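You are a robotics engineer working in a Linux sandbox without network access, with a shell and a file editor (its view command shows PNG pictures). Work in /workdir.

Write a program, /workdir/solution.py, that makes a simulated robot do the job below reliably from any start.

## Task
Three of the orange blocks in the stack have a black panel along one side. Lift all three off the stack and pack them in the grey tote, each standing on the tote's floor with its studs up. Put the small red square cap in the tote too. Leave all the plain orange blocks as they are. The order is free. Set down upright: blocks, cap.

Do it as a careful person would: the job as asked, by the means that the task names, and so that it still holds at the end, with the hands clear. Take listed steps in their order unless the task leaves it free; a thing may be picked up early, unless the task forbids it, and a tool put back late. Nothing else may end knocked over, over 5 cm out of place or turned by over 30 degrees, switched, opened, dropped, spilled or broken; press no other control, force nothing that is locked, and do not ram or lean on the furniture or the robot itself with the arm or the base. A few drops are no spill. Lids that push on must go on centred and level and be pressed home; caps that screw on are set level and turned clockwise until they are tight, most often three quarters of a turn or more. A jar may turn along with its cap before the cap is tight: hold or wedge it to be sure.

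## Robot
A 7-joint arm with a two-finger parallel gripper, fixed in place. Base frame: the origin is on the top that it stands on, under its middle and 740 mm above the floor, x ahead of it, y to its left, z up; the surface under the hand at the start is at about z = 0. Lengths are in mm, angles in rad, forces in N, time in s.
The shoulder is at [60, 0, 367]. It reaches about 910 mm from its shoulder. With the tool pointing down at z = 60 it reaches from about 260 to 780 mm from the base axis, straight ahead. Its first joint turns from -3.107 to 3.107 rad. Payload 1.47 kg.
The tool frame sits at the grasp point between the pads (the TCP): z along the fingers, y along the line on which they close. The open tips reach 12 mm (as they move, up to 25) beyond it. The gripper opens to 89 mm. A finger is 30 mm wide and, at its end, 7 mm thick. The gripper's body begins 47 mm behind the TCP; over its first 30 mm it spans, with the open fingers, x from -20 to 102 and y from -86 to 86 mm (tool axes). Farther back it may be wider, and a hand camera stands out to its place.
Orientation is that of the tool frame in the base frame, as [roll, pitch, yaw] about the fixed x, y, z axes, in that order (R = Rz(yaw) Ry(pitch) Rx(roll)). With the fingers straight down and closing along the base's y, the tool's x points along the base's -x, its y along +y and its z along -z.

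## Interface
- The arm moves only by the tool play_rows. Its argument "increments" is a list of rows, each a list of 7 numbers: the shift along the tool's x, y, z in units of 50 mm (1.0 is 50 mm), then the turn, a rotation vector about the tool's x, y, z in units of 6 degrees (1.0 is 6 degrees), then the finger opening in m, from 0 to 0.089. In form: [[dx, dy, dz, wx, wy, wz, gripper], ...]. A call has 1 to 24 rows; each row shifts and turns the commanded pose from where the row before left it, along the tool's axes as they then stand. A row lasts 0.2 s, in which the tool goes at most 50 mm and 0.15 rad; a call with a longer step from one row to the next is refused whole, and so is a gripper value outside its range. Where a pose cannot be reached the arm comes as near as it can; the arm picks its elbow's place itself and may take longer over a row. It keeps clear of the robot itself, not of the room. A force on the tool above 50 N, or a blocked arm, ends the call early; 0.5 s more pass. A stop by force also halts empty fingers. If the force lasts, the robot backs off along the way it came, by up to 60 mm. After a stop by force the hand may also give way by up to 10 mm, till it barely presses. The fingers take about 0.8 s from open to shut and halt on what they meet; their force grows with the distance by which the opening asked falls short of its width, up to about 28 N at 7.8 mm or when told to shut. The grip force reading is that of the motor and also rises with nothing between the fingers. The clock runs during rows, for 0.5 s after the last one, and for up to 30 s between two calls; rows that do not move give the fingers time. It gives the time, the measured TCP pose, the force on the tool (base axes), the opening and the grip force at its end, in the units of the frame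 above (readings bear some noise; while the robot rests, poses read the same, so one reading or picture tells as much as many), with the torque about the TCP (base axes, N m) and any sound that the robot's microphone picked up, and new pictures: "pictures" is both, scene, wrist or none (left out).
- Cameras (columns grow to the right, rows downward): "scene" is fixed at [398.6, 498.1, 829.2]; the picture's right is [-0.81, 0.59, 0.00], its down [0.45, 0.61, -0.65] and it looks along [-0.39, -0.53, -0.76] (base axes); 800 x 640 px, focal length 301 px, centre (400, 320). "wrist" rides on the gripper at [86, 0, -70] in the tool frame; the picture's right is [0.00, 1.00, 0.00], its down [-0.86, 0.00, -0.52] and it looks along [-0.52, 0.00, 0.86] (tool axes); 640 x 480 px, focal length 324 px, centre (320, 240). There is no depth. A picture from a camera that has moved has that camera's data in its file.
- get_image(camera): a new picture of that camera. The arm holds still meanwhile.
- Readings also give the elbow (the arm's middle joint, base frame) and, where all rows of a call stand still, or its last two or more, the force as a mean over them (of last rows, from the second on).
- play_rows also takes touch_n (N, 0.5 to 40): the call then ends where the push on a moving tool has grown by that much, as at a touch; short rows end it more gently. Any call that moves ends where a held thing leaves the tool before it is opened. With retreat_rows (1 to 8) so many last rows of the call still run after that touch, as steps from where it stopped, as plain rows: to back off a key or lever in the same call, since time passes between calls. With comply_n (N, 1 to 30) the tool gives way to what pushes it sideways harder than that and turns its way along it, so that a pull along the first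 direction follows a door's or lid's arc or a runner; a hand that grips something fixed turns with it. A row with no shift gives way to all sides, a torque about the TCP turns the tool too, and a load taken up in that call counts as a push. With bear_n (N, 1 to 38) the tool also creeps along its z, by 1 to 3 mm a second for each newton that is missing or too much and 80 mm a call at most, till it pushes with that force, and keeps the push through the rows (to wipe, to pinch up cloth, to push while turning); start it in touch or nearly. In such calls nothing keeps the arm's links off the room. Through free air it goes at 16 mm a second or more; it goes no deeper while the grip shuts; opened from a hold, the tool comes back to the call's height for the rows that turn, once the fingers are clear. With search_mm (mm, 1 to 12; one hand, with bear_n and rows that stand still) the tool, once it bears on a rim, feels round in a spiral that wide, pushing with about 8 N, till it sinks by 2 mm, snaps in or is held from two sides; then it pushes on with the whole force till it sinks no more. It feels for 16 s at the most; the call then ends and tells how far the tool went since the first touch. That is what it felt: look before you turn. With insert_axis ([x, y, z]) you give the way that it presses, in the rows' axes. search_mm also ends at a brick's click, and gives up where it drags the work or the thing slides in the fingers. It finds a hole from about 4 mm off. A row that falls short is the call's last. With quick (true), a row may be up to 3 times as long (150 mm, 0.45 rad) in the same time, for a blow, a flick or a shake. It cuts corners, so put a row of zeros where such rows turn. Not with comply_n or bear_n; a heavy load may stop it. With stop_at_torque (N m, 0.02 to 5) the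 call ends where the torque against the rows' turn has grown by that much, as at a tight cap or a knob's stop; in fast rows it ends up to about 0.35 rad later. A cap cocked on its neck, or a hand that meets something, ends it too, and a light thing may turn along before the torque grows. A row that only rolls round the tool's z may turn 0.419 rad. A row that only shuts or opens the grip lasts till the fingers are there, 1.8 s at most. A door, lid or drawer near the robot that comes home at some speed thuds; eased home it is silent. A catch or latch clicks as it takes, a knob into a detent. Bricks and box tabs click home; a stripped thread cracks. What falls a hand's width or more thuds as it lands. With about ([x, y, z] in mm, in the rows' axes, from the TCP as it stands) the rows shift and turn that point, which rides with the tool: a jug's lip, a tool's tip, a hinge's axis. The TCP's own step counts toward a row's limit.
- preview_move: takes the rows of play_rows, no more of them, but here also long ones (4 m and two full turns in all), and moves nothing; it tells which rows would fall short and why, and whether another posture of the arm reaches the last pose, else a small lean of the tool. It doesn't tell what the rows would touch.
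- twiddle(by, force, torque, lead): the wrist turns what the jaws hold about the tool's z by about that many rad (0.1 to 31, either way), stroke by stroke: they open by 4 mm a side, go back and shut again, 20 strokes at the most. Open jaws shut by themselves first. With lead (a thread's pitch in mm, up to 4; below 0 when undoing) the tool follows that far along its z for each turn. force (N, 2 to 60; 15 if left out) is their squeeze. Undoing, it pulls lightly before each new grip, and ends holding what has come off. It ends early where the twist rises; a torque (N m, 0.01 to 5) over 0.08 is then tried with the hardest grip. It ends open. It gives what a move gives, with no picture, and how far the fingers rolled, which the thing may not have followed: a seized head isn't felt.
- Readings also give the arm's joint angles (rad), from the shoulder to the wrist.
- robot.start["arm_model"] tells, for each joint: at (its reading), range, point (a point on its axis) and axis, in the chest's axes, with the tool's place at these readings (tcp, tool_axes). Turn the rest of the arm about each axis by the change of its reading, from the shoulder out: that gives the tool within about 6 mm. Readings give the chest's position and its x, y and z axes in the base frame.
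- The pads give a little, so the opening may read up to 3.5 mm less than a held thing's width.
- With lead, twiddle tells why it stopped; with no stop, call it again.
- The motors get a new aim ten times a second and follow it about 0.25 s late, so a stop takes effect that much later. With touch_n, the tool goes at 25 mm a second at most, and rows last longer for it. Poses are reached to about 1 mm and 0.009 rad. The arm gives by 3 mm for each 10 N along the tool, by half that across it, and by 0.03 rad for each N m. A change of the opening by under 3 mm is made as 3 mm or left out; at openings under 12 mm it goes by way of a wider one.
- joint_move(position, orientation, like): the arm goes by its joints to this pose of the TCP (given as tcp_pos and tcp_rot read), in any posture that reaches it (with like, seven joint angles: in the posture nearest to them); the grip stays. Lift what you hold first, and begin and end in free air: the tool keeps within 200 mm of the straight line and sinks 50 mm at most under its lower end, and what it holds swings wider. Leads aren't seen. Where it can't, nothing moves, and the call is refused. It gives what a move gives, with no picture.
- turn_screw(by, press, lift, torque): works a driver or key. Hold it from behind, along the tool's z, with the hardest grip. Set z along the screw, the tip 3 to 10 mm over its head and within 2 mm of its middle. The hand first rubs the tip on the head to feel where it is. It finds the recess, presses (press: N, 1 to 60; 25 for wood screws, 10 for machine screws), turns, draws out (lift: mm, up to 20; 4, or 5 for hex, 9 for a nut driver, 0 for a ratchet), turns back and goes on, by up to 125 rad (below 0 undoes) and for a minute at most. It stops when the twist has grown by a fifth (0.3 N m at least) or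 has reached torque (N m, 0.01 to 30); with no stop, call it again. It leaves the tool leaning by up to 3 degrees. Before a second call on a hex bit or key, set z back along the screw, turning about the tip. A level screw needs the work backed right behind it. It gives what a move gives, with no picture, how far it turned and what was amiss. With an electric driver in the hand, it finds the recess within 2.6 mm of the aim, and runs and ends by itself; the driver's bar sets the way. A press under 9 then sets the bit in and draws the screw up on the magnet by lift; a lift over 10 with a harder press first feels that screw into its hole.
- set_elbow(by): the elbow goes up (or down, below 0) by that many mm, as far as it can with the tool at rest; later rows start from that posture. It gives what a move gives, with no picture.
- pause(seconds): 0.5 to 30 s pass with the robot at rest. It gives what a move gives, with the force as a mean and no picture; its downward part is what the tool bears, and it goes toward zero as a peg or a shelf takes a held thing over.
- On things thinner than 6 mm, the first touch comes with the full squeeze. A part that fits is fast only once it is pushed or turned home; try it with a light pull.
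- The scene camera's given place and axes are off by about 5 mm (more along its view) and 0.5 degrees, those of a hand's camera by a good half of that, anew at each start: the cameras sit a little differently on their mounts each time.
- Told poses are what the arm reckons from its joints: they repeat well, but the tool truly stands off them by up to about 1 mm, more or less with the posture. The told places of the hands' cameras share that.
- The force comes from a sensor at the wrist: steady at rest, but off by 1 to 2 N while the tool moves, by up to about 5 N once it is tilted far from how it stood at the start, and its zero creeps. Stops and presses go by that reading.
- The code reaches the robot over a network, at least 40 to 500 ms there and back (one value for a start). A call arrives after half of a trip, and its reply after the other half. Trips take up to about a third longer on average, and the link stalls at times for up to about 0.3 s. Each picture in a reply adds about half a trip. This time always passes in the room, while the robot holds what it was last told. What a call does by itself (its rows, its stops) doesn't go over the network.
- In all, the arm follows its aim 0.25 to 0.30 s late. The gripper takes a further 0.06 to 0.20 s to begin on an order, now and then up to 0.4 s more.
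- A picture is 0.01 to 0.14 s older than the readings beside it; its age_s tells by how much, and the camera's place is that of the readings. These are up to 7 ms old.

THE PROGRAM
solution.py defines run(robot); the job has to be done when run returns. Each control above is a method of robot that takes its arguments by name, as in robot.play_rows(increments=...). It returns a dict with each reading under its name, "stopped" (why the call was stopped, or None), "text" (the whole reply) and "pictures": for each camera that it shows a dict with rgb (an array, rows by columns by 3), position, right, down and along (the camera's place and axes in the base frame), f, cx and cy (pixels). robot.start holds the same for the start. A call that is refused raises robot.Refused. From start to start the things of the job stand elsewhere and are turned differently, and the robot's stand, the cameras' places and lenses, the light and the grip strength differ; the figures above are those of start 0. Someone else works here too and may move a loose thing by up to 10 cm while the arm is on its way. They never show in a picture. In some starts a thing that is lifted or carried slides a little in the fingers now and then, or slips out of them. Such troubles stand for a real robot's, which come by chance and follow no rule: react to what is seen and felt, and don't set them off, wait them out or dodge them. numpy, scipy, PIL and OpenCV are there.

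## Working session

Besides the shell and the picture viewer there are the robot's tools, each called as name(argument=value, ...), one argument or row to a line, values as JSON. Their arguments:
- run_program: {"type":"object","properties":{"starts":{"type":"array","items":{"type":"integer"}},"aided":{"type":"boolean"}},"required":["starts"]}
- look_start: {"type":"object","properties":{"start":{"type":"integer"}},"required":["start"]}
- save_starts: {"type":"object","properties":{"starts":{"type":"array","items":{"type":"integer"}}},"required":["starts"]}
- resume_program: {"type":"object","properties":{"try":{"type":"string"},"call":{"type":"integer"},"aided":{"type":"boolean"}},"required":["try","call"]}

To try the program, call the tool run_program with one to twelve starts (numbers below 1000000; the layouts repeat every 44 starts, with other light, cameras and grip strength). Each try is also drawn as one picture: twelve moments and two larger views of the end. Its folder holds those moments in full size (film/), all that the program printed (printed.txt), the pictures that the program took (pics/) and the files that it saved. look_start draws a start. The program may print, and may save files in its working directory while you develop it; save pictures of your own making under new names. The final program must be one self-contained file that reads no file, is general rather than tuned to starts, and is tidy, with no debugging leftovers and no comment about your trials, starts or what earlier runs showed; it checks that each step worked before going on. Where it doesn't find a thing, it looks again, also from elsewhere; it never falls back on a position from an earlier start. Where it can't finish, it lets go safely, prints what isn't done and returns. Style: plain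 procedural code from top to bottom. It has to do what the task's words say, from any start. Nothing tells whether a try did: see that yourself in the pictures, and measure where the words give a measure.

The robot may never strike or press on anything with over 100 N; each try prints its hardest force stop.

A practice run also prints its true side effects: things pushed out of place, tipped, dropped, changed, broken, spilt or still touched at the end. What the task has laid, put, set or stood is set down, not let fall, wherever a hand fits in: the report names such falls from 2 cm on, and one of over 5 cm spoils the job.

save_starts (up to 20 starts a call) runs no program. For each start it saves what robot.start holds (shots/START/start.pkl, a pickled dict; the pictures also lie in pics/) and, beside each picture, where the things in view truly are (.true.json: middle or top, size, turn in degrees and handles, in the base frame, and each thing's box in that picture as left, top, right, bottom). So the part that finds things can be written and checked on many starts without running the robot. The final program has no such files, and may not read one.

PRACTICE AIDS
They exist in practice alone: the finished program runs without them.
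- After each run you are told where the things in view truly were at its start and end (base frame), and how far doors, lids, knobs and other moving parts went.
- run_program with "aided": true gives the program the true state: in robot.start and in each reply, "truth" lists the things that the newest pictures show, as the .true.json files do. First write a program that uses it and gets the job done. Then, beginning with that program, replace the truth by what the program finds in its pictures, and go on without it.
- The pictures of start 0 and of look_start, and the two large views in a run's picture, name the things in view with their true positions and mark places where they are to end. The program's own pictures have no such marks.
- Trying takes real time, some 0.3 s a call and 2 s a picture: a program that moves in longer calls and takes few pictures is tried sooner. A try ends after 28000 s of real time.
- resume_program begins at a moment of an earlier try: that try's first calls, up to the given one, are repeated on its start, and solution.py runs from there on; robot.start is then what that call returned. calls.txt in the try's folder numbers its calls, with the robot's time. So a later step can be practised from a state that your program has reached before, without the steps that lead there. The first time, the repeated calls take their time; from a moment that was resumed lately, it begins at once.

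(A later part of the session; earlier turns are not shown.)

```bash
cd /workdir/dev; wc -l *.py; cat core.py
```

```text
    98 aided.py
    50 base.py
     6 cfg.py
   470 core.py
   325 core_v1.py
   403 core_v2.py
   462 core_v3.py
    10 data.py
    33 dropdata.py
    26 dropnear.py
    34 exp1.py
    20 exp2.py
    29 inject.py
    40 lib.py
   537 main.py
   392 main_v2.py
   551 main_v3.py
     8 mont.py
    20 pack.py
     4 quiet.py
    17 resume.py
    42 shapes.py
   130 shapes_v3.py
    21 sweep.py
    11 t1.py
    24 t10.py
    21 t11.py
    14 t12.py
     9 t13.py
    19 t14.py
    12 t15.py
    22 t16.py
    23 t17.py
    10 t18.py
    10 t19.py
    21 t2.py
    27 t20.py
    16 t21.py
    27 t22.py
    12 t23.py
    12 t24.py
     7 t3.py
     8 t4.py
     7 t5.py
    19 t6.py
     8 t7.py
    12 t8.py
    15 t9.py
    56 trace.py
    16 u.py
   199 vision.py
   197 vision_v1.py
   201 vision_v3.py
   102 wire.py
    83 wire_v3.py
  4948 total
"""Packs the three panelled blocks and the red cap into the grey tote.

The tote's floor has room for the three blocks only, so the cap, which has a
socket underneath, is stood on one of their studs. Lengths are in mm. A pose is
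a 4 x 4 matrix in the base frame.
"""
import itertools
import operator

import cv2
import numpy as np
from scipy import ndimage
from scipy.optimize import least_squares
from scipy.spatial import ConvexHull
from scipy.spatial.transform import Rotation

# A block's frame lies in the middle of its top face, x along its length.
BLOCK_HALF = np.array([101.5, 50.7])
BLOCK_HEIGHT = 101.6
STUD_X, STUD_HEIGHT, STUD_WIDTH = 50.5, 25.4, 54.0
SOCKET_WIDTH, WEB_WIDTH = 60.0, 48.5
STACK_TOP, STACK_PITCH = 260.6, np.array([204.7, 103.2])
# The frames of the tote and the cap lie in the middle of their rims.
TOTE_OUTER, TOTE_INNER = np.array([199.0, 149.0]), np.array([187.5, 137.5])
TOTE_HEIGHT, TOTE_FLOOR = 180.0, 4.0
CAP_HALF, CAP_WALL, CAP_MOUTH, CAP_HEIGHT = 43.0, 8.0, 70.0, 94.0

# Ways to fill the tote: x, y and heading of each block in the tote's frame.
LAYOUTS = [[(112, 0, 90), (-61.5, 62, 0), (-61.5, -62, 0)],
           [(-112, 0, 90), (61.5, 62, 0), (61.5, -62, 0)],
           [(-118, 0, 90), (0, 0, 90), (118, 0, 90)]]

SHOULDER = np.array([60.0, 0.0, 367.0])
UPPER_ARM, FOREARM, WRIST_OFFSET, HAND_LENGTH = 297.7, 351.2, 76.0, 247.0
CAMERA_AT = np.array([86.0, 0.0, -70.0])
CAMERA_ALONG = np.array([-0.5175, 0.0, 0.8557])
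UP = np.array([0.0, 0.0, 1.0])
CORNER_SIGNS = np.array(list(itertools.product((-1, 1), repeat=3)))
TRAVEL_HEIGHT, CARRY_HEIGHT, HOVER_HEIGHT, STACK_LIFT = 380.0, 228.0, 215.0, 60.0
FULL_OPENING, PICK_PLAY, PUT_PLAY = 89.0, 21.0, 12.0
TRIES = 12
GRID_CELL = 10.0
KNOWN_SCORE, FOUND_SCORE = 1.0, 2.5
LEVEL, UP_AND_DOWN, ANY_WAY = np.array([(1, 1, 0, 0, 0, 1), (0, 0, 1, 0, 0, 0), (1, 1, 1, 1, 1, 1)])

# The newest readings and what is known about the room.
state = {}
random = np.random.default_rng()


# ---------------------------------------------------------------- geometry

def pose(position=(0, 0, 0), yaw=0.0):
    """An upright pose, its heading in degrees."""
    result = turn("z", yaw)
    result[:3, 3] = position
    return result


def turn(axis, degrees):
    return nudge(degrees * np.eye(6)[3 + "xyz".index(axis)])


def nudge(change):
    """The pose made of a shift and a rotation vector in degrees."""
    result = np.eye(4)
    result[:3, :3] = cv2.Rodrigues(np.radians(change[3:]))[0]
    result[:3, 3] = change[:3]
    return result


def shifted(poses, offset):
    result = np.array(poses, float)
    result[..., :3, 3] += offset
    return result


def carried(frame, points):
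    """Points given in a frame (or in each of several), in its parent's frame."""
    return np.asarray(points, float) @ np.swapaxes(frame[..., :3, :3], -1, -2) + frame[..., None, :3, 3]


def heading(frame):
    return np.degrees(np.arctan2(frame[1, 0], frame[0, 0]))


def tilt(frame):
    return np.degrees(np.arccos(np.clip(frame[2, 2], -1, 1)))


def apart(one, other):
    """Level distance between two poses."""
    return np.linalg.norm(one[:2, 3] - other[:2, 3])


def unit(vectors):
    return vectors / (np.linalg.norm(vectors, axis=-1, keepdims=True) + 1e-9)


def dot(a, b):
    return np.sum(a * b, axis=-1)


def wrapped(angle, period=2 * np.pi):
    return (angle + period / 2) % period - period / 2


inverse = np.linalg.inv
first = operator.itemgetter(0)


# ---------------------------------------------------------------- shapes

# A shape is a list of boxes (pose, half sizes); the first one is the thing's body.
BLOCK_SHAPE = [(pose((0, 0, -BLOCK_HEIGHT / 2)), (*BLOCK_HALF, BLOCK_HEIGHT / 2)),
               (pose((-STUD_X, 0, 0)), (24.5, 24.5, STUD_HEIGHT)), (pose((STUD_X, 0, 0)), (24.5, 24.5, STUD_HEIGHT))]
CAP_SHAPE = [(pose((0, 0, -CAP_HEIGHT / 2)), (CAP_HALF, CAP_HALF, CAP_HEIGHT / 2))]
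TOTE_SHAPE = [wall for x, y in ((TOTE_OUTER + TOTE_INNER) / 2, -(TOTE_OUTER + TOTE_INNER) / 2)
              for wall in ((pose((x, 0, -TOTE_HEIGHT / 2)), (7, TOTE_OUTER[1], TOTE_HEIGHT / 2)),
                           (pose((0, y, -TOTE_HEIGHT / 2)), (TOTE_OUTER[0], 7, TOTE_HEIGHT / 2)))]
STAND_SHAPE = [(pose((2, 40, 50)), (140, 175, 50)), (pose((-100, 170, 600)), (30, 30, 600)),
               (pose((60, 0, 250)), (65, 65, 180))]

# "squares" (x, z, side) are the edges of studs, sockets and mouths; "flips" turn the body into itself.
BLOCK = {"name": "block", "shape": BLOCK_SHAPE, "colour": "orange", "fill": 0.1, "turns": (0, 180),
         "sag": 0.3, "room": 115, "flips": [turn("x", angle) for angle in (0, 90, 180, 270)],
         "squares": [(x, z, side) for x in (-STUD_X, STUD_X)
                     for z, side in ((STUD_HEIGHT, 47), (0, 53), (-BLOCK_HEIGHT, SOCKET_WIDTH))]}
CAP = {"name": "cap", "shape": CAP_SHAPE, "colour": "red", "fill": 0.5, "turns": (0, 90, 180, 270),
       "sag": 0, "room": 70, "flips": BLOCK["flips"] + [turn("y", 90), turn("y", 270)],
       "squares": [(0, 0, CAP_MOUTH), (0, -CAP_HEIGHT, 58)]}


def solid(shape, frame, margin=0):
    """The boxes of a shape at a pose, grown by a margin."""
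    return [(frame @ part, np.add(half, margin)) for part, half in shape]


def corners(box):
    return carried(box[0], CORNER_SIGNS * box[1])


def lowest(shape, frame):
    return min(corners(box)[:, 2].min() for box in solid(shape, frame))


def skin(shape, frame):
    """Points spread over a shape's body."""
    body, half = solid(shape, frame)[0]
    return carried(body, np.array(list(itertools.product((-1, -0.5, 0, 0.5, 1), (-1, 0, 1), (-1, 0, 1)))) * half)


def middle(thing):
    return (thing["pose"] @ thing["shape"][0][0])[:3, 3]


def in_tote(point):
    return bool(np.all(np.abs(carried(inverse(state["tote"]), [point])[0, :2]) < TOTE_INNER))


def resting(shape, rest, place, yaw):
    """A shape's pose where it rests on the table, tipped by `rest`."""
    frame = pose(place, yaw) @ rest @ inverse(shape[0][0])
    return shifted(frame, -UP * lowest(shape, frame))


def tote_walls(margin=0):
    return [] if state["tote"] is None else solid(TOTE_SHAPE, state["tote"], margin)


def others(thing, margin=0, colour=None):
    """The boxes of all known things but this one and the tote, or of those of one colour."""
    return [box for other in state["things"] + state["scenery"]
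            if other is not thing and colour in (None, other["colour"])
            for box in solid(other["shape"], other["pose"], margin)]


# ---------------------------------------------------------------- arm model

def postures(tools):
    """Elbow-up joint angles for tool poses, with the places of elbow and wrist."""
    axis = tools[:, :3, 2]
    flange = tools[:, :3, 3] - HAND_LENGTH * axis - SHOULDER
    forearm = unit(flange * [1, 1, 0])
    for _ in range(20):
        offset = unit(forearm - dot(forearm, axis)[:, None] * axis)
        wrist = flange - WRIST_OFFSET * offset
        out = unit(wrist * [1, 1, 0])
        reach = np.clip(np.linalg.norm(wrist, axis=1), 60, UPPER_ARM + FOREARM - 0.5)
        slope = np.arctan2(wrist[:, 2], dot(wrist, out))
        upper = slope + np.arccos((UPPER_ARM**2 + reach**2 - FOREARM**2) / (2 * UPPER_ARM * reach))
        lower = slope - np.arccos((FOREARM**2 + reach**2 - UPPER_ARM**2) / (2 * FOREARM * reach)) - 0.2225
        forearm = out * np.cos(lower)[:, None] + UP * np.sin(lower)[:, None]
    side = np.cross(UP, out)
    hinge = unit(np.cross(forearm, axis))
    shoulder = np.pi / 2 - upper - 0.1773
    joints = np.stack([np.arctan2(out[:, 1], out[:, 0]), shoulder, 0 * shoulder, np.pi / 2 - shoulder - lower,
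                       np.arctan2(dot(np.cross(side, hinge), forearm), dot(side, hinge)),
                       np.arccos(np.clip(dot(forearm, axis), -1, 1)),
                       np.arctan2(-dot(offset, tools[:, :3, 1]), dot(offset, tools[:, :3, 0]))], axis=1)
    elbow = UPPER_ARM * (out * np.cos(upper)[:, None] + UP * np.sin(upper)[:, None])
    return joints, elbow + SHOULDER, wrist + SHOULDER


def ramp(value, fine, limit):
    """A cost that is 0 up to `fine`, 1 at `limit` and infinite beyond it."""
    share = np.maximum((value - fine) / (limit - fine), 0)
    return np.where(share > 1, np.inf, share**2)


def strain(tools):
    """How awkward tool poses are for the arm; infinite where out of its reach."""
    joints, _, wrist = postures(tools)
    reach = np.linalg.norm(wrist - SHOULDER, axis=1)
    return (ramp(reach, 625, 645) + ramp(reach, 300, 245)
            + ramp(np.linalg.norm((wrist - SHOULDER)[:, :2], axis=1), 220, 150)
            + ramp(joints[:, 0], 1.75, 1.95) + ramp(joints[:, 0], -1.9, -2.3) + ramp(joints[:, 1], -0.5, -0.9)
            + ramp(np.abs(joints[:, 4]), 1.0, 2.0)
            + ramp(joints[:, 5], 0.6, 0.25) + ramp(joints[:, 5], 1.9, 2.3)
            + ramp(np.abs(joints[:, 6]), 2.4, 2.9))


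def tip_length(gap):
    """How far the finger tips stand beyond the TCP at this opening."""
    return np.sqrt(55**2 - (gap / 2 - 9)**2) - 30


def hand_balls(gap):
    """Balls (x, y, z, radius in the tool frame) that outline the hand."""
    balls = [(90, 0, -79, 19), (60, 0, -102, 10), (-43, 0, -88, 17), (-43, 0, -108, 17),
             (0, 0, -160, 42), (0, 0, -200, 45), (0, 0, -245, 50)]
    for side in (-1, 1):
        balls += [(x, side * (gap / 2 + 5), z, 5) for x in (-11, 11) for z in (tip_length(gap) - 5, 0)]
        balls += [(0, side * (gap / 2 + 10), -22, 13), (0, side * (0.42 * gap + 32), -38, 9),
                  (0, side * (0.34 * gap + 49), -53, 7), (0, side * 29, -68, 27),
                  (0, side * 22, -100, 33), (0, side * 12, -130, 38)]
    return np.array(balls, float)


def box_distance(points, boxes):
    """Signed distance from points to the nearest of the boxes, up to 150 mm."""
    nearest = np.full(points.shape[:-1], 150.0)
    low, high = points.reshape(-1, 3).min(axis=0), points.reshape(-1, 3).max(axis=0)
    for frame, half in boxes:
        if np.linalg.norm(np.clip(frame[:3, 3], low, high) - frame[:3, 3]) < np.linalg.norm(half) + 150:
            over = np.abs((points - frame[:3, 3]) @ frame[:3, :3]) - half
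            distance = np.linalg.norm(np.maximum(over, 0), axis=-1) + np.minimum(over.max(axis=-1), 0)
            nearest = np.minimum(nearest, distance)
    return nearest


def clearance(tools, gap, boxes):
    """Least distance of hand and forearm from the boxes and the table, for each tool pose."""
    balls = hand_balls(gap)
    _, elbow, wrist = postures(tools)
    arm = np.stack([wrist + share * (elbow - wrist) for share in (0, 0.25, 0.5, 0.75)], axis=1)
    points = np.concatenate([carried(tools, balls[:, :3]), arm], axis=1)
    radii = np.concatenate([balls[:, 3], [62, 62, 70, 80]])
    return (np.minimum(box_distance(points, boxes), points[..., 2]) - radii).min(axis=1)


# ---------------------------------------------------------------- grips

def stud_grip(side, lean, roll):
    """The tool's pose in a block's frame, closing lengthwise on the stud at +x."""
    grip = turn("y", roll) @ turn("z", 90 * side) @ turn("x", 180) @ turn("y", lean)
    tip = tip_length(STUD_WIDTH)
    corners = carried(grip, [(x, y, tip) for x in (-15, 15) for y in (-33, 33)])
    contact = carried(grip, [(-np.clip(lean, -11, 11), 0, tip)])[0]
    return shifted(grip, (STUD_X - contact[0], -contact[1], 1.5 - corners[:, 2].min()))


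def wall_grip(side, lean, wall, mouth, deepest):
    """The tool's pose closing along x on a wall, with a finger as deep in the mouth beside it as it fits."""
    cos, tan = np.cos(np.radians(lean)), np.tan(np.radians(abs(lean))) + 1e-9
    deep = min(deepest * cos, (mouth - 10 - 15 / cos - 15 * cos) / tan)
    ahead = np.sign(lean) * (15 / cos + deep * tan - 15 * cos) / 2
    return (turn("z", 90 * side) @ pose((ahead, 0, -deep)) @ turn("x", 180) @ turn("y", lean)
            @ pose((0, 0, -tip_length(wall))))


def top_grips(thing):
    """Grips on a block's stud or the cap's rim, with their costs. Leaning ones serve what is far, near or tipped."""
    tipped = tilt(thing["pose"]) > 30
    if thing["name"] == "cap":
        choices = list(itertools.product((-1, 1), (-48, -30, -15, 0, 15, 25, 35, 42, 48), [0]))
        grips = [pose((CAP_HALF - CAP_WALL / 2, 0, 0)) @ wall_grip(side, lean, CAP_WALL, CAP_MOUTH, 40)
                 for side, lean, _ in choices]
    else:
        choices = list(itertools.product((-1, 1), range(-90, 91, 15), [0]) if tipped else
                       itertools.product((-1, 1), (-15, 0, 15, 25, 35, 44), (-3, 0, 3, 5, 7, 9)))
        grips = [stud_grip(*choice) for choice in choices]
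    costs = [0 if tipped else (lean != 0) + (lean / 35)**2 + (roll / 4)**2 for _, lean, roll in choices]
    return np.array(grips), np.array(costs)


def spare_grips(thing):
    """Grips for when the top can't be had: on the web between a block's sockets, or round the whole cap."""
    if thing["name"] == "block":
        underside = turn("x", 180) @ pose((0, 0, BLOCK_HEIGHT))
        return np.array([underside @ wall_grip(side, lean, WEB_WIDTH, STUD_WIDTH, STUD_HEIGHT)
                         for side in (-1, 1) for lean in range(-45, 46, 15)]), 0
    grips = np.array([pose((0, 0, -CAP_HEIGHT / 2), 90) @ turn("y", lean) for lean in range(0, 360, 15)])
    reach = np.abs(grips[:, :3, 2]) @ CAP_SHAPE[0][1]
    grips = shifted(grips, (24 - reach)[:, None] * grips[:, :3, 2])
    return grips, 3 * (1 + (thing["pose"] @ grips)[:, 2, 2])


def span(thing, grips):
    """How wide a thing is between the fingers in a grip, or in several of one sort."""
    grip = grips.reshape(-1, 4, 4)[0]
    if thing["name"] == "block":
        return STUD_WIDTH if grip[2, 3] > 0 else WEB_WIDTH
    return CAP_WALL if abs(grip[:3, 3] @ grip[:3, 1]) > 1 else 2 * CAP_HALF


def opening(thing, grips, play):
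    return min(span(thing, grips) + play, FULL_OPENING)


def drawn_off(thing, grips):
    """Grips drawn back so far that the opened fingers can rise freely: off a block's face or out of a mouth."""
    width = span(thing, grips)
    return grips @ pose((0, 0, -52)) if width < STUD_WIDTH else shifted(grips, 12 * UP * (width == STUD_WIDTH))


def grip_costs(thing, frame, grips, play, lift):
    """What it costs to hold a thing at this pose by each grip, to come and go, and to be `lift` above."""
    tools, boxes = frame @ grips, tote_walls() + others(thing)
    room = np.min([clearance(poses, opening(thing, grips, play), boxes)
                   for poses in (tools, frame @ drawn_off(thing, grips), shifted(tools, UP * lift / 2))], axis=0)
    return (np.maximum(strain(tools), strain(frame @ drawn_off(thing, grips))) + strain(shifted(tools, UP * lift))
            + 2 * ramp(room, 18, 5))


def slot_poses(tote, slot):
    """Both ways round for a block in a slot; a crosswise one leaves room for the knuckles."""
    x, y, yaw = slot
    level = TOTE_FLOOR + BLOCK_HEIGHT - TOTE_HEIGHT
    return [tote @ pose((x, y, level), yaw + flip) @ pose((-9 if yaw else 0, 0, 0)) for flip in (0, 180)]


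# ---------------------------------------------------------------- motion

def note(reply):
    """Takes in the readings of a reply. If the held thing has left the fingers, notes where it fell from."""
    tool = np.eye(4)
    tool[:3, :3] = Rotation.from_euler("xyz", reply["tcp_rot"]).as_matrix()
    tool[:3, 3] = reply["tcp_pos"]
    thing = state["held"]
    if thing is not None and reply["finger_gap"] < max(span(thing, state["grip"]) - 8, CAP_WALL / 2):
        frame = (tool if reply["stopped"] else state["tool"]) @ inverse(state["grip"])
        if thing["status"] != "stacked" or apart(frame, thing["pose"]) > 80:
            thing.update(status="fallen", pose=frame)
        state["held"] = None
    state.update(tool=tool, gap=reply["finger_gap"])
    return reply


def follow(robot, path, **options):
    """Plays a path of tool poses, one row each; tells whether the tool got to its end without a stop."""
    while path:
        rows, last = [], state["tool"]
        for tool in path[:24]:
            step = inverse(last) @ tool
            spin = Rotation.from_matrix(step[:3, :3]).as_rotvec(degrees=True)
            rows.append([*(step[:3, 3] / 50).tolist(), *(spin / 6).tolist(), state["opening"] / 1000])
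            last = tool
        reply = note(robot.play_rows(increments=rows, **options))
        miss = inverse(last) @ state["tool"]
        if reply["stopped"] or np.linalg.norm(miss[:3, 3]) > 6 or Rotation.from_matrix(miss[:3, :3]).magnitude() > 0.05:
            return False
        path = path[24:] and line(state["tool"], path[24], 48) + path[25:]
    return True


def line(start, goal, step):
    spin = Rotation.from_matrix(start[:3, :3].T @ goal[:3, :3]).as_rotvec()
    way = goal[:3, 3] - start[:3, 3]
    count = int(max(np.linalg.norm(way) / step, np.linalg.norm(spin) / 0.14)) + 1
    path = []
    for share in np.arange(1, count + 1) / count:
        tool = shifted(start, share * way)
        tool[:3, :3] = start[:3, :3] @ Rotation.from_rotvec(share * spin).as_matrix()
        path.append(tool)
    return path


def move(robot, goal, step=25, **options):
    """Goes straight to a tool pose; tells whether it got there without a stop."""
    return follow(robot, line(state["tool"], goal, step), **options)


def set_fingers(robot, opening):
    state["opening"] = opening
    follow(robot, [state["tool"]] * 3)


def arc(start, goal):
    """An eased path round the shoulder that turns the hand the way its last joint allows."""
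    ends = np.array([start, goal])
    places = ends[:, :3, 3] - SHOULDER * [1, 1, 0]
    radius, bearing = np.hypot(places[:, 0], places[:, 1]), np.arctan2(places[:, 1], places[:, 0])
    joints = postures(ends)[0]
    expected = np.diff(joints[:, 0] - joints[:, 6])[0]
    change = goal[:3, :3] @ start[:3, :3].T
    spin = expected + wrapped(np.arctan2(change[1, 0] - change[0, 1], change[0, 0] + change[1, 1]) - expected)
    rest = (Rotation.from_rotvec(-spin * UP) * Rotation.from_matrix(change)).as_rotvec()
    length = np.linalg.norm([np.ptp(radius), radius.max() * np.ptp(bearing), np.ptp(places[:, 2])])
    count = int(1.5 * max(length / 45, (abs(spin) + np.linalg.norm(rest)) / 0.13)) + 2
    path = []
    for time in np.arange(1, count + 1) / count:
        share = time * time * (3 - 2 * time)
        mix = np.array([1 - share, share])
        tool = pose((SHOULDER[0] + mix @ radius * np.cos(mix @ bearing),
                     mix @ radius * np.sin(mix @ bearing), mix @ places[:, 2]))
        rotation = Rotation.from_rotvec(share * spin * UP) * Rotation.from_rotvec(share * rest)
        tool[:3, :3] = rotation.as_matrix() @ start[:3, :3]
        path.append(tool)
    return path


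def swing(robot, goal):
    """Goes to a tool pose by the joints, ending with the elbow up, or else along an arc."""
    try:
        reply = note(robot.joint_move(position=goal[:3, 3].tolist(),
                                      orientation=Rotation.from_matrix(goal[:3, :3]).as_euler("xyz").tolist(),
                                      like=postures(goal[None])[0][0].tolist()))
    except robot.Refused:
        return follow(robot, arc(state["tool"], goal))
    return not reply["stopped"]


def raised(tool, height):
    """A tool pose brought up to a height, and in or out as far as the arm's reach asks."""
    steps = np.arange(-300, 151, 10)
    offsets = UP * max(height - tool[2, 3], 0) + steps[:, None] * unit((tool[:3, 3] - SHOULDER) * [1, 1, 0])
    tools = shifted([tool] * len(steps), offsets)
    return tools[np.argmin(np.minimum(strain(tools), 1e3) + (steps / 40)**2)]


def travel(robot, goal):
    """Takes the hand to a pose, passing above everything and feeling its way down."""
    for height in (TRAVEL_HEIGHT, TRAVEL_HEIGHT + 130):
        start, end = (raised(tool, height) if tool[2, 3] < height - 5 else tool for tool in (state["tool"], goal))
        if clearance(np.array(arc(start, end)), FULL_OPENING, others(state["held"])).min() > 50:
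            break
    if start is not state["tool"]:
        move(robot, start)
    return swing(robot, end) and (end is goal or move(robot, goal, touch_n=8))


def view_pose(target, distance, twist=0, aside=0, outward=0):
    """An easy tool pose from which the hand camera looks down at a point.

    The camera is turned by about `twist` round its line of sight, which leans by about `aside` and `outward`.
    """
    bearing = np.degrees(np.arctan2(target[1], target[0] - SHOULDER[0]))
    sight = CAMERA_ALONG if state["held"] is None else UP
    downward = turn("x", 180) @ turn("y", np.degrees(np.arccos(sight[2])))
    tools, costs = [], []
    for yaw, slant, lean in itertools.product(range(-135, 136, 45), range(-40, 61, 10), {aside, aside / 2, 0}):
        tool = turn("z", bearing) @ turn("y", -slant) @ turn("x", lean) @ turn("z", yaw) @ downward
        for scale in (0.85, 1, 1.25, 1.6):
            tools.append(shifted(tool, target - tool[:3, :3] @ (CAMERA_AT + scale * distance * sight)))
            costs.append(((slant - outward) / 22)**2 + ((lean - aside) / 8)**2 + ((yaw - twist) / 35)**2
                         + 5 * abs(scale - 1))
    tools = np.array(tools)
    costs += strain(tools) + ramp(clearance(tools, FULL_OPENING, tote_walls() + others(state["held"])), 80, 40)
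    return tools[np.argmin(costs)] if np.isfinite(costs.min()) else None
```

```bash
cd /workdir/dev; cat main.py
```

```text
# ---------------------------------------------------------------- finding things

def look(robot, target, *view):
    tool = view_pose(target, *view)
    if tool is not None:
        travel(robot, tool)
    return snapshot(robot)


def snapshot(robot):
    return develop(robot.get_image(camera="wrist")["pictures"]["wrist"])


def surveys(robot, fresh=False):
    """Pictures of all the table within reach: those at hand first, then new ones from other places."""
    if state["survey"] and not fresh:
        yield state["survey"]
    for radius, distance, bearings in ((520, 790, range(-90, 91, 45)), (660, 700, range(80, -81, -40)),
                                       (400, 700, range(-100, 101, 40))):
        spots = [SHOULDER * [1, 1, 0] + radius * turn("z", bearing)[:3, 0] for bearing in bearings]
        state["survey"] = [look(robot, spot, distance) for spot in spots]
        yield state["survey"]


def fit_tote(pictures, guess, *mount_play):
    return fit_edges(pictures, RIM, matches(pictures, RIM, guess, 150, range(-45, 46, 3), 3)[0][1], *mount_play)


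def find_tote(robot):
    """Finds the tote. Views of its rim with the camera turned both ways also tell how the camera is mounted."""
    for pictures in surveys(robot):
        guess = matches(pictures, RIM, pose((350, 0, TOTE_HEIGHT)), 750, range(0, 180, 3), 4)[0][1]
        views = [look(robot, guess[:3, 3], *view) for view in ((310, -90), (450, 0), (310, 90))]
        tote, share, mount = fit_tote(views, guess, (2.5, 0.2))
        if share > 0.55:
            state.update(tote=tote, mount=mount, survey=[remounted(picture, mount) for picture in pictures])
            return
    raise RuntimeError("the tote was not found")


def orange_share(pictures, frame, ys):
    """How orange a band of a block's top is in each of the pictures that show it."""
    points = carried(frame, [[(x, y, 0) for x in range(-70, 71, 10)] for y in ys])
    bands = [sample(picture, "orange", points) for picture in pictures]
    return [np.nanmean(band) for band in bands if np.isfinite(band).mean() > 0.3]


def read_stack(pictures, block):
    """The poses of the stack's top blocks round a known one: the panelled, and the plain."""
    panelled, plain = [], []
    for step in itertools.product(range(-1, 2), range(-7, 8)):
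        cell = block @ pose((*(STACK_PITCH * step), 0))
        if min(orange_share(pictures, cell, range(-20, 21, 10)), default=0) < 0.7:
            continue
        sides = [side for side in (cell, cell @ turn("z", 180))
                 if min(orange_share(pictures, side, (36, 40, 44))[:1], default=1) < 0.4]
        (panelled if sides else plain).append(sides[0] if sides else cell)
    return panelled, plain


def stack_scenery(panelled, plain):
    """What stays of the stack: its columns of blocks and the red base under them."""
    shape = [(pose((0, 0, -130)), (*BLOCK_HALF, 130)), (pose(), (STUD_X + 28, 28, STUD_HEIGHT))]
    tops = plain + [shifted(block, -UP * BLOCK_HEIGHT) for block in panelled]
    base = [(pose((*top[:2, 3], 28), heading(top)), (*(BLOCK_HALF + 36), 30)) for top in tops]
    return ([{"shape": shape, "colour": "orange", "pose": top} for top in tops]
            + [{"shape": base, "colour": "red", "pose": pose()}])


def fit_stacked(picture, guess):
    """The pose of a panelled block on the stack near a guess; None if there is none."""
    score, guess = matches([picture], PANEL_TOP, guess, 24, range(-6, 7, 2), 2)[0]
    block, share, _ = fit_edges([picture], TOP_EDGES, guess)
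    return block if score > 0.5 and share > 0.75 else None


def find_stack(robot):
    for pictures in surveys(robot):
        guess = matches(pictures, PANEL_TOP, pose((350, 0, STACK_TOP)), 900, range(0, 360, 4), 5)[0][1]
        picture = look(robot, guess[:3, 3], 400)
        block = fit_stacked(picture, guess)
        panelled, plain = ([], []) if block is None else read_stack([picture] + pictures, block)
        if len(panelled) == 3:
            state["things"] += [{**BLOCK, "pose": block, "status": "stacked"} for block in panelled]
            state["scenery"] += stack_scenery(panelled, plain)
            return
    raise RuntimeError("the three panelled blocks were not found")


def find_plain_blocks():
    """Notes the loose plain blocks, so that they are neither hit nor taken for a fallen one."""
    for place in lumps(state["survey"], BLOCK, SHOULDER, 1100, [55])[:3]:
        score, frame = fit_thing(state["survey"], BLOCK, place)
        if score > KNOWN_SCORE:
            state["scenery"].append({**BLOCK, "pose": frame})


def find_cap(robot):
    for pictures in surveys(robot):
        fits = [fit_thing(pictures, CAP, place, True) for place in lumps(pictures, CAP, SHOULDER, 1000, [55])[:6]]
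        for score, frame in sorted(fits, key=first, reverse=True):
            cap = {**CAP, "pose": frame, "status": "standing"}
            if score > KNOWN_SCORE and locate(robot, cap):
                state["things"].append(cap)
                return
    print("The cap was not found.")


def find_bridge():
    """Notes the bridge, whose red bar stands higher than the hand travels."""
    pictures, bar = unexplained(state["survey"], CAP), False
    for height in range(300, 421, 10):
        points = grid(SHOULDER, 1000, height)
        bar |= np.fmin.reduce([sample(picture, "red", points) for picture in pictures]) > 0.5
    patches, count = ndimage.label(bar, np.ones((3, 3)))
    for spots in (points[patches == label, :2] for label in range(1, count + 1)):
        if len(spots) > 100:
            centre, size, yaw = cv2.minAreaRect(spots.astype(np.float32))
            shape = [(pose(), (*np.maximum(np.divide(size, 2) + 30, 95), 425))]
            state["scenery"].append({"shape": shape, "colour": "red", "pose": pose((*centre, 0), yaw)})


def update_tote(tote):
    """Takes a new pose of the tote; if it has moved, what is in it has moved along."""
    change = tote @ inverse(state["tote"])
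    if apart(tote, state["tote"]) > 4 or abs(heading(change)) > 1.5:
        for thing in state["things"]:
            if thing is not state["held"] and in_tote(middle(thing)):
                thing["pose"] = change @ thing["pose"]
    state["tote"] = tote


def locate_tote(robot):
    """Measures the tote anew and gives the pictures. Past a held thing, it takes its corners one by one."""
    spots = [(0, 0, 0)] if state["held"] is None else [(170, 120, 0), (170, -120, 0), (-170, -120, 0)]
    for distance, aside in ((400, 0), (520, 15), (600, -15)):
        pictures = [look(robot, spot, distance, 0, aside) for spot in carried(state["tote"], spots)]
        tote, share, _ = fit_tote(pictures, state["tote"])
        if share > 0.4:
            update_tote(tote)
            return pictures
    raise RuntimeError("the tote is not to be found any more")


def panel_shares(pictures, block):
    """For both long sides of a block: how much of a panel there would not be orange; NaN if out of sight."""
    patches = [(x, y, z) for x in range(-60, 61, 20) for y, z in ((40, 1), (52, -25), (52, -65))]
    shares = []
    for side in (block, block @ turn("z", 180)):
        points, values = carried(side, [patches]), []
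        for picture in pictures:
            origin = picture["camera"][:3, 3]
            in_sight = depth(origin, points[0] - origin, solid(BLOCK_SHAPE, block)) > 1
            values += list(sample(picture, "orange", points)[0, in_sight])
        shares.append(1 - np.nanmean(values) if np.isfinite(values).sum() > 7 else np.nan)
    return np.array(shares)


def look_round(robot, thing, place):
    """Pictures of a place from four sides."""
    leans = ((35, 10), (0, 35), (-35, 10), (0, -25))
    return [look(robot, place, 200 + 2 * thing["room"], 0, *lean) for lean in leans]


def examine(robot, thing, place):
    """Gives the thing's pose if it is what lies round a place.

    A lying cap is also looked at from its ends, to tell rim from socket. A plain block is noted as scenery.
    """
    pictures = look_round(robot, thing, place)
    score, frame = fit_thing(pictures, thing, place)
    if score < FOUND_SCORE:
        return None
    if thing["name"] == "block":
        shares = panel_shares(pictures, frame)
        if np.all(shares < 0.3) or (apart(frame, thing["pose"]) > 450 and not np.any(shares > 0.5)):
            state["scenery"].append({**BLOCK, "pose": frame})
            return None
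    elif 45 < tilt(frame) < 135:
        out = unit((frame[:3, 3] - SHOULDER) * [1, 1, 0])
        for end in (frame, frame @ turn("x", 180) @ pose((0, 0, CAP_HEIGHT))):
            aside, outward = -50 * end[:3, 2] @ np.cross(UP, out), -70 * end[:3, 2] @ out
            pictures.append(look(robot, end[:3, 3], 300, 0, aside, outward))
        frame = fit_thing(pictures, thing, frame[:3, 3])[1]
    return frame if tilt(frame) > 3 else pose(frame[:3, 3], heading(frame))


def search(robot, thing):
    """Looks for a thing all round where it last was, and then on all the table."""
    spot = middle(thing) * [1, 1, 0]
    nearby = [look(robot, spot, 720, 0, aside) for aside in (-12, 12)]
    for pictures, area in zip(itertools.chain([nearby], surveys(robot, fresh=True)), ((spot, 450), (SHOULDER, 1000))):
        places = lumps(pictures, thing, *area, range(50, 351, 50))
        for place in sorted(places, key=lambda place: np.linalg.norm((place - spot)[:2]))[:3] + [spot + 200 * UP]:
            frame = examine(robot, thing, place)
            if frame is not None:
                return frame
    return None


def locate(robot, thing):
    """Measures a thing's pose from close by, looking farther round where it has moved or fallen."""
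    frame = None
    if thing["status"] == "stacked":
        for aside in (0, 15, -15):
            frame = fit_stacked(look(robot, thing["pose"][:3, 3], 260, 0, aside), thing["pose"])
            if frame is not None:
                break
        else:
            thing["status"] = "fallen"
    elif thing["status"] != "fallen":
        frame = refit([look(robot, middle(thing), 440)], thing, thing["pose"])
    if frame is None:
        frame = search(robot, thing)
    if frame is not None:
        thing["pose"] = frame
    return frame is not None


# ---------------------------------------------------------------- planning

def pick_table(thing, grips):
    """What it costs to take a thing by each grip, on each of its like sides."""
    sides = [turn("z", angle) for angle in thing["turns"]]
    if thing is state["held"]:
        return np.array([np.where(np.isclose(side @ grips, state["grip"]).all(axis=(1, 2)), 0, np.inf)
                         for side in sides])
    return np.array([grip_costs(thing, frame, grips, PICK_PLAY, 36)
                     + np.minimum(strain(shifted(frame @ grips, UP * STACK_LIFT)), 4) for frame in thing["pose"] @ sides])


def put_table(thing, goals, grips, lift):
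    """What it costs to set a thing down at each of the goals by each grip."""
    return np.array([grip_costs(thing, goal, grips, PUT_PLAY, lift) for goal in goals])


def best_plan(thing, picks, grips, goals, puts):
    """The cheapest way from a pick to a put: (cost, grip, goal)."""
    costs = picks.min(axis=0) + puts.min(axis=0)
    best = np.argmin(costs)
    side = turn("z", thing["turns"][np.argmin(picks[:, best])])
    return costs[best], side @ grips[best], goals[np.argmin(puts[:, best])] @ inverse(side)


def plan_block(block):
    """Chooses a grip and a free slot for a block that leave good slots for those still on the stack."""
    grips, base = top_grips(block)
    packed = [other["slot"] for other in state["things"] if other["status"] == "packed" and "slot" in other]
    later = [pick_table(other, grips) for other in state["things"]
             if other["status"] == "stacked" and other is not block]
    picks = pick_table(block, grips)
    choices = [(np.inf, None, None)]
    for layout in LAYOUTS:
        if not set(packed) <= set(layout):
            continue
        goals = {slot: slot_poses(state["tote"], slot) for slot in layout if slot not in packed}
        puts = {slot: base + put_table(block, goals[slot], grips, 215) for slot in goals}
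        for slot, *rest in itertools.permutations(goals):
            cost, grip, goal = best_plan(block, picks, grips, goals[slot], puts[slot])
            cost += sum(min(best_plan(block, table, grips, goals[other], puts[other])[0], 50)
                        for table, other in zip(later, rest))
            if box_distance(skin(BLOCK_SHAPE, goal), others(block)).min() > 0:
                choices.append((cost + (layout is LAYOUTS[-1]), (grip, goal), slot))
    _, plan, block["slot"] = min(choices, key=first)
    return plan


def plan_cap(cap):
    """Chooses a grip for the cap and a stud to stand it on."""
    grips, base = top_grips(cap)
    goals = [block["pose"] @ pose((x, 0, CAP_HEIGHT), angle) for block in state["things"]
             if block["status"] == "packed" for x in (-STUD_X, STUD_X) for angle in cap["turns"]]
    if not goals:
        raise RuntimeError("there is no block in the tote to stand the cap on")
    cost, *plan = best_plan(cap, pick_table(cap, grips), grips, goals, base + put_table(cap, goals, grips, 110))
    return plan if np.isfinite(cost) else None


def free_spots(thing):
    """Places amid the known things where the table is bare, with their costs: low for near, roomy and handy ones."""
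    points = grid(SHOULDER, 1000, 0)
    boxes = others(thing) + [(state["tote"], (*TOTE_OUTER, TOTE_HEIGHT))]
    hull = ConvexHull([frame[:2, 3] for frame, _ in others(None) + tote_walls()]).equations
    amid = (points[..., :2] @ hull[:, :2].T + hull[:, 2]).max(axis=-1) < 80
    room = box_distance(points + 40 * UP, boxes)
    colours = np.array([[sample(picture, layer, points) for layer in ("pale", "bright")]
                        for picture in state["survey"]])
    usual = np.nanmedian(colours[:, :, amid & (room > 80)], axis=(0, 2))
    bare = np.fmin.reduce(np.abs(colours - usual[:, None, None]).max(axis=1)) < 1.6
    clear = GRID_CELL * ndimage.distance_transform_edt(ndimage.median_filter(bare | (room < 80), 5))
    radius, way = (np.linalg.norm((points - centre)[..., :2], axis=-1) for centre in (SHOULDER, middle(thing)))
    costs = (np.where(amid, way / 200, np.inf) + 3 * ramp(room, 150, thing["room"])
             + 3 * ramp(clear, 300, thing["room"]) + 4 * ramp(radius, 580, 780) + 4 * ramp(radius, 380, 280))
    best = costs == ndimage.minimum_filter(costs, 5)
    best[::12, ::12] = True
    return sorted(zip(costs[best], points[best]), key=first)[:8]


def plan_aside(thing, grips, base, rests):
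    """Chooses one of the grips and a free spot on the table where a thing can be left in one of the rests."""
    picks = (base + pick_table(thing, grips)).ravel()
    handy = np.argsort(picks)[:min(24, np.isfinite(picks).sum())]
    if not len(handy):
        return None
    grips = np.concatenate([turn("z", angle) @ grips for angle in thing["turns"]])[handy]
    choices = [(np.inf, None)]
    for (cost, spot), rest, yaw in itertools.product(free_spots(thing), rests, range(0, 360, 20)):
        goal = resting(thing["shape"], rest, spot, yaw)
        cost += Rotation.from_matrix((goal @ inverse(thing["pose"]))[:3, :3]).magnitude() / 2
        if cost < min(choices, key=first)[0]:
            costs = picks[handy] + put_table(thing, [goal], grips, 100)[0]
            choices.append((cost + costs.min(), (grips[np.argmin(costs)], goal)))
    return min(choices, key=first)[1]


def plan_move(thing):
    """A grip and a goal: in the tote if one move gets the thing there, else upright or on its side on the table.

    A tipped block swings part of the way up in the fingers by itself, so the hand turns it by less.
    """
    planner = plan_cap if thing["name"] == "cap" else plan_block
    slant = thing["sag"] * min(tilt(thing["pose"]), 90) * unit(np.cross(thing["pose"][2, :3], UP))
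    upright = [nudge(np.append(np.zeros(3), slant))]
    lying, toppling = ([turn("x", tip) @ turn("z", angle) for angle in thing["turns"]] for tip in (90, 115))
    return ((planner(thing) if tilt(thing["pose"]) < 10 else None)
            or plan_aside(thing, *top_grips(thing), upright)
            or plan_aside(thing, *spare_grips(thing), upright)
            or plan_aside(thing, *spare_grips(thing), lying)
            or plan_aside(thing, *spare_grips(thing), toppling))


def route(thing, grip, start, goal):
    """The best path from a tool pose to above a held thing's goal: out from its neighbours, up and over."""
    end = shifted(goal @ grip, UP * ((HOVER_HEIGHT if in_tote(goal[:3, 3]) else 80) - lowest(thing["shape"], goal)))
    load, boxes = skin(thing["shape"], inverse(grip)), tote_walls() + others(thing)
    exits = [np.zeros(3)] + [far * turn("z", heading(start @ inverse(grip)) + angle)[:3, 0]
                             for far in (70, 140, 210) for angle in range(0, 360, 30)]
    choices = []
    for height, leave in itertools.product((CARRY_HEIGHT, STACK_TOP + 70), exits):
        via = raised(shifted(start, leave), height + start[2, 3] - carried(start, load)[:, 2].min())
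        above = raised(end, height - 15 + end[2, 3] - carried(end, load)[:, 2].min())
        path = np.array(line(start, via, 25) + arc(via, above) + line(above, end, 25))
        way = np.cumsum(np.linalg.norm(np.diff(path[:, :3, 3], axis=0, prepend=start[None, :3, 3]), axis=1))
        if choices and way[-1] / 100 > min(choices, key=first)[0]:
            continue
        room = np.minimum(box_distance(carried(path, load) - 15 * UP, boxes).min(axis=1),
                          clearance(path, span(thing, grip), boxes))
        lack = np.maximum(np.minimum(way / 10 - 10, 20) - room, 0)
        choices.append((way[-1] / 100 + lack.max() + lack.mean() + min(strain(path).max(), 30), list(path)))
    return min(choices, key=first)[1]


# ---------------------------------------------------------------- handling

def holds(thing):
    return state["held"] is thing


def lifted(tool, height):
    """The tool pose straight above by `height`, or by as much of it as the arm reaches."""
    tools = shifted([tool] * 21, np.linspace(0, max(height, 0), 21)[:, None] * UP)
    return tools[np.argmin(np.append(np.isfinite(strain(tools))[1:], False))]


def let_go(robot, thing):
    """Opens the fingers a little and draws them off a thing."""
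    state["held"] = None
    set_fingers(robot, opening(thing, state["grip"], PUT_PLAY))
    move(robot, state["tool"] @ inverse(state["grip"]) @ drawn_off(thing, state["grip"]), 15)
    move(robot, lifted(state["tool"], max(TOTE_HEIGHT + 70 - state["tool"][2, 3], 30)))


def grasp(robot, thing, grip):
    """Closes the fingers on a thing, unless it has moved or something is in their way.

    Where they barely span it, they feel for it a little to each side.
    """
    state.update(opening=opening(thing, grip, PICK_PLAY), grip=grip)
    tool, near = thing["pose"] @ grip, thing["pose"] @ drawn_off(thing, grip)
    above = lifted(near, 45 + tilt(thing["pose"]) / 5)
    if not travel(robot, above):
        return False
    if thing["status"] == "standing":
        frame = refit([snapshot(robot)], thing, thing["pose"])
        if frame is None or apart(frame, thing["pose"]) > 9:
            return False
    way_in = [above] + line(above, near, 10) + line(near, tool, 10)
    for offset in (0, 2, -2, 4, -4) if state["opening"] == FULL_OPENING else (0,):
        path = list(shifted(way_in, offset * tool[:3, 1]))
        follow(robot, line(state["tool"], path[0], 10) + path[1:], touch_n=4)
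        if np.linalg.norm((state["tool"] - path[-1])[:3, 3]) < 8:
            set_fingers(robot, 0)
            if abs(state["gap"] - span(thing, grip)) < 5:
                state["held"] = thing
                return True
            break
    let_go(robot, thing)
    return False


def tote_in_place(picture):
    """Whether what a picture shows of the tote's rim, if anything, is where it should be."""
    if len(edge_marks(picture, RIM, state["tote"], 4)) < 20:
        return True
    tote, share, _ = fit_edges([picture], RIM, state["tote"])
    return share > 0.5 and apart(tote, state["tote"]) < 8


def lower(robot, thing, goal, sunk):
    """Feels a held thing down to a pose, trying a little to each side where it is caught on the way.

    It may have slid down in the fingers by up to `sunk`.
    """
    tool = goal @ state["grip"]
    for offset in ((0, 0), (6, 0), (-6, 0), (0, 6), (0, -6)):
        target = shifted(tool, goal[:3, :2] @ offset)
        if any(offset):
            move(robot, shifted(state["tool"], UP * 12), 6)
            move(robot, shifted(target, UP * (state["tool"][2, 3] - tool[2, 3])), 6)
        touched = not move(robot, shifted(target, -UP * (10 + tilt(goal))), 20, touch_n=4)
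        if not holds(thing):
            return False
        if touched and state["tool"][2, 3] - tool[2, 3] < sunk + 12:
            return True
    move(robot, lifted(state["tool"], TRAVEL_HEIGHT - state["tool"][2, 3]))
    return False


def set_down(robot, thing, goal):
    """Lowers a thing that is held above its goal, and lets go once it stands there."""
    packing, sunk = in_tote(goal[:3, 3]), 50
    if packing:
        picture, frame = snapshot(robot), state["tool"] @ inverse(state["grip"])
        if not tote_in_place(picture):
            return False
        seen = refit([picture], thing, frame, ANY_WAY) if thing["name"] == "cap" else None
        sunk = 15 if seen is None else frame[2, 3] - seen[2, 3]
    if not lower(robot, thing, goal, sunk):
        return False
    frame = state["tool"] @ inverse(state["grip"])
    thing["status"] = "packed" if packing else "standing" if tilt(thing["pose"]) < 10 else "fallen"
    thing["pose"] = shifted(goal, (frame - goal)[:3, 3] * [1, 1, 0])
    let_go(robot, thing)
    return True


def transfer(robot, thing):
    """Takes a thing to its place in the tote, or first to a free spot; tells whether it was set down."""
    plan = plan_move(thing)
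    if plan is None:
        return False
    grip, goal = plan
    clear = lifted(thing["pose"] @ grip, max(CARRY_HEIGHT - lowest(thing["shape"], thing["pose"]), STACK_LIFT))
    path = route(thing, grip, clear, goal)
    if not grasp(robot, thing, grip):
        return False
    move(robot, clear, 12)
    for _ in range(3):
        if holds(thing) and follow(robot, path) and holds(thing) and set_down(robot, thing, goal):
            return True
        if not holds(thing):
            return False
        locate_tote(robot)
        plan = plan_move(thing)
        if plan is None:
            break
        goal = plan[1]
        path = route(thing, grip, state["tool"], goal)
    if holds(thing):
        raise RuntimeError(f"there is no way to set the {thing['name']} down in its place")
    return False


def check_packed(robot):
    """Looks into the tote; what doesn't stand where it was set down has to be packed again."""
    pictures = locate_tote(robot)
    for thing in state["things"]:
        if thing["status"] == "packed":
            frame = refit(pictures, thing, thing["pose"])
            if frame is None or apart(frame, thing["pose"]) > 5:
                pictures += look_round(robot, thing, middle(thing))
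                frame = refit(pictures, thing, thing["pose"], ANY_WAY)
                if frame is None or tilt(frame) > 6 or abs(frame[2, 3] - thing["pose"][2, 3]) > 10:
                    thing["status"] = "fallen"
                else:
                    thing["pose"] = pose((*frame[:2, 3], thing["pose"][2, 3]), heading(frame))


def next_thing():
    """Loose blocks first, then the stack from its front, the farthest first, and the cap last."""
    def rank(thing):
        if thing["status"] != "stacked":
            return 2 if thing["name"] == "cap" else 0, -middle(thing)[2]
        ahead = sum((inverse(thing["pose"]) @ other["pose"])[1, 3] > BLOCK_HALF[1]
                    for other in state["things"] if other["status"] == "stacked")
        return 1, ahead, -np.linalg.norm(middle(thing) - SHOULDER)

    return min((thing for thing in state["things"] if thing["status"] != "packed" and thing.get("tries", 0) < TRIES),
               key=rank, default=None)


def withdraw(robot):
    """Sets down what is still held on whatever is under it, and takes the hand up."""
    if state["held"] is not None:
        move(robot, shifted(state["tool"], UP * (60 - state["tool"][2, 3])), 20, touch_n=4)
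        let_go(robot, state["held"])
    move(robot, raised(state["tool"], TRAVEL_HEIGHT))


def run(robot):
    state.update(opening=FULL_OPENING, mount=np.eye(4), held=None, tote=None, survey=[], things=[],
                 scenery=[{"shape": STAND_SHAPE, "colour": "grey", "pose": pose()}])
    note(robot.start)
    try:
        find_tote(robot)
        find_stack(robot)
        find_plain_blocks()
        find_cap(robot)
        find_bridge()
        while (thing := next_thing()) is not None:
            thing["tries"] = thing.get("tries", 0) + 1
            placed = locate(robot, thing) and transfer(robot, thing)
            set_fingers(robot, FULL_OPENING)
            if placed:
                check_packed(robot)
    except (RuntimeError, robot.Refused) as reason:
        print("Stopped:", reason)
    withdraw(robot)
    packed = [thing["name"] for thing in state["things"] if thing["status"] == "packed"]
    if packed.count("block") < 3:
        print(f"Not done: {3 - packed.count('block')} of the panelled blocks not standing in the tote.")
    if "cap" not in packed:
        print("Not done: the cap is not standing in the tote.")
    if len(packed) == 4:
        print("Done: the three panelled blocks and the cap stand in the tote.")
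```

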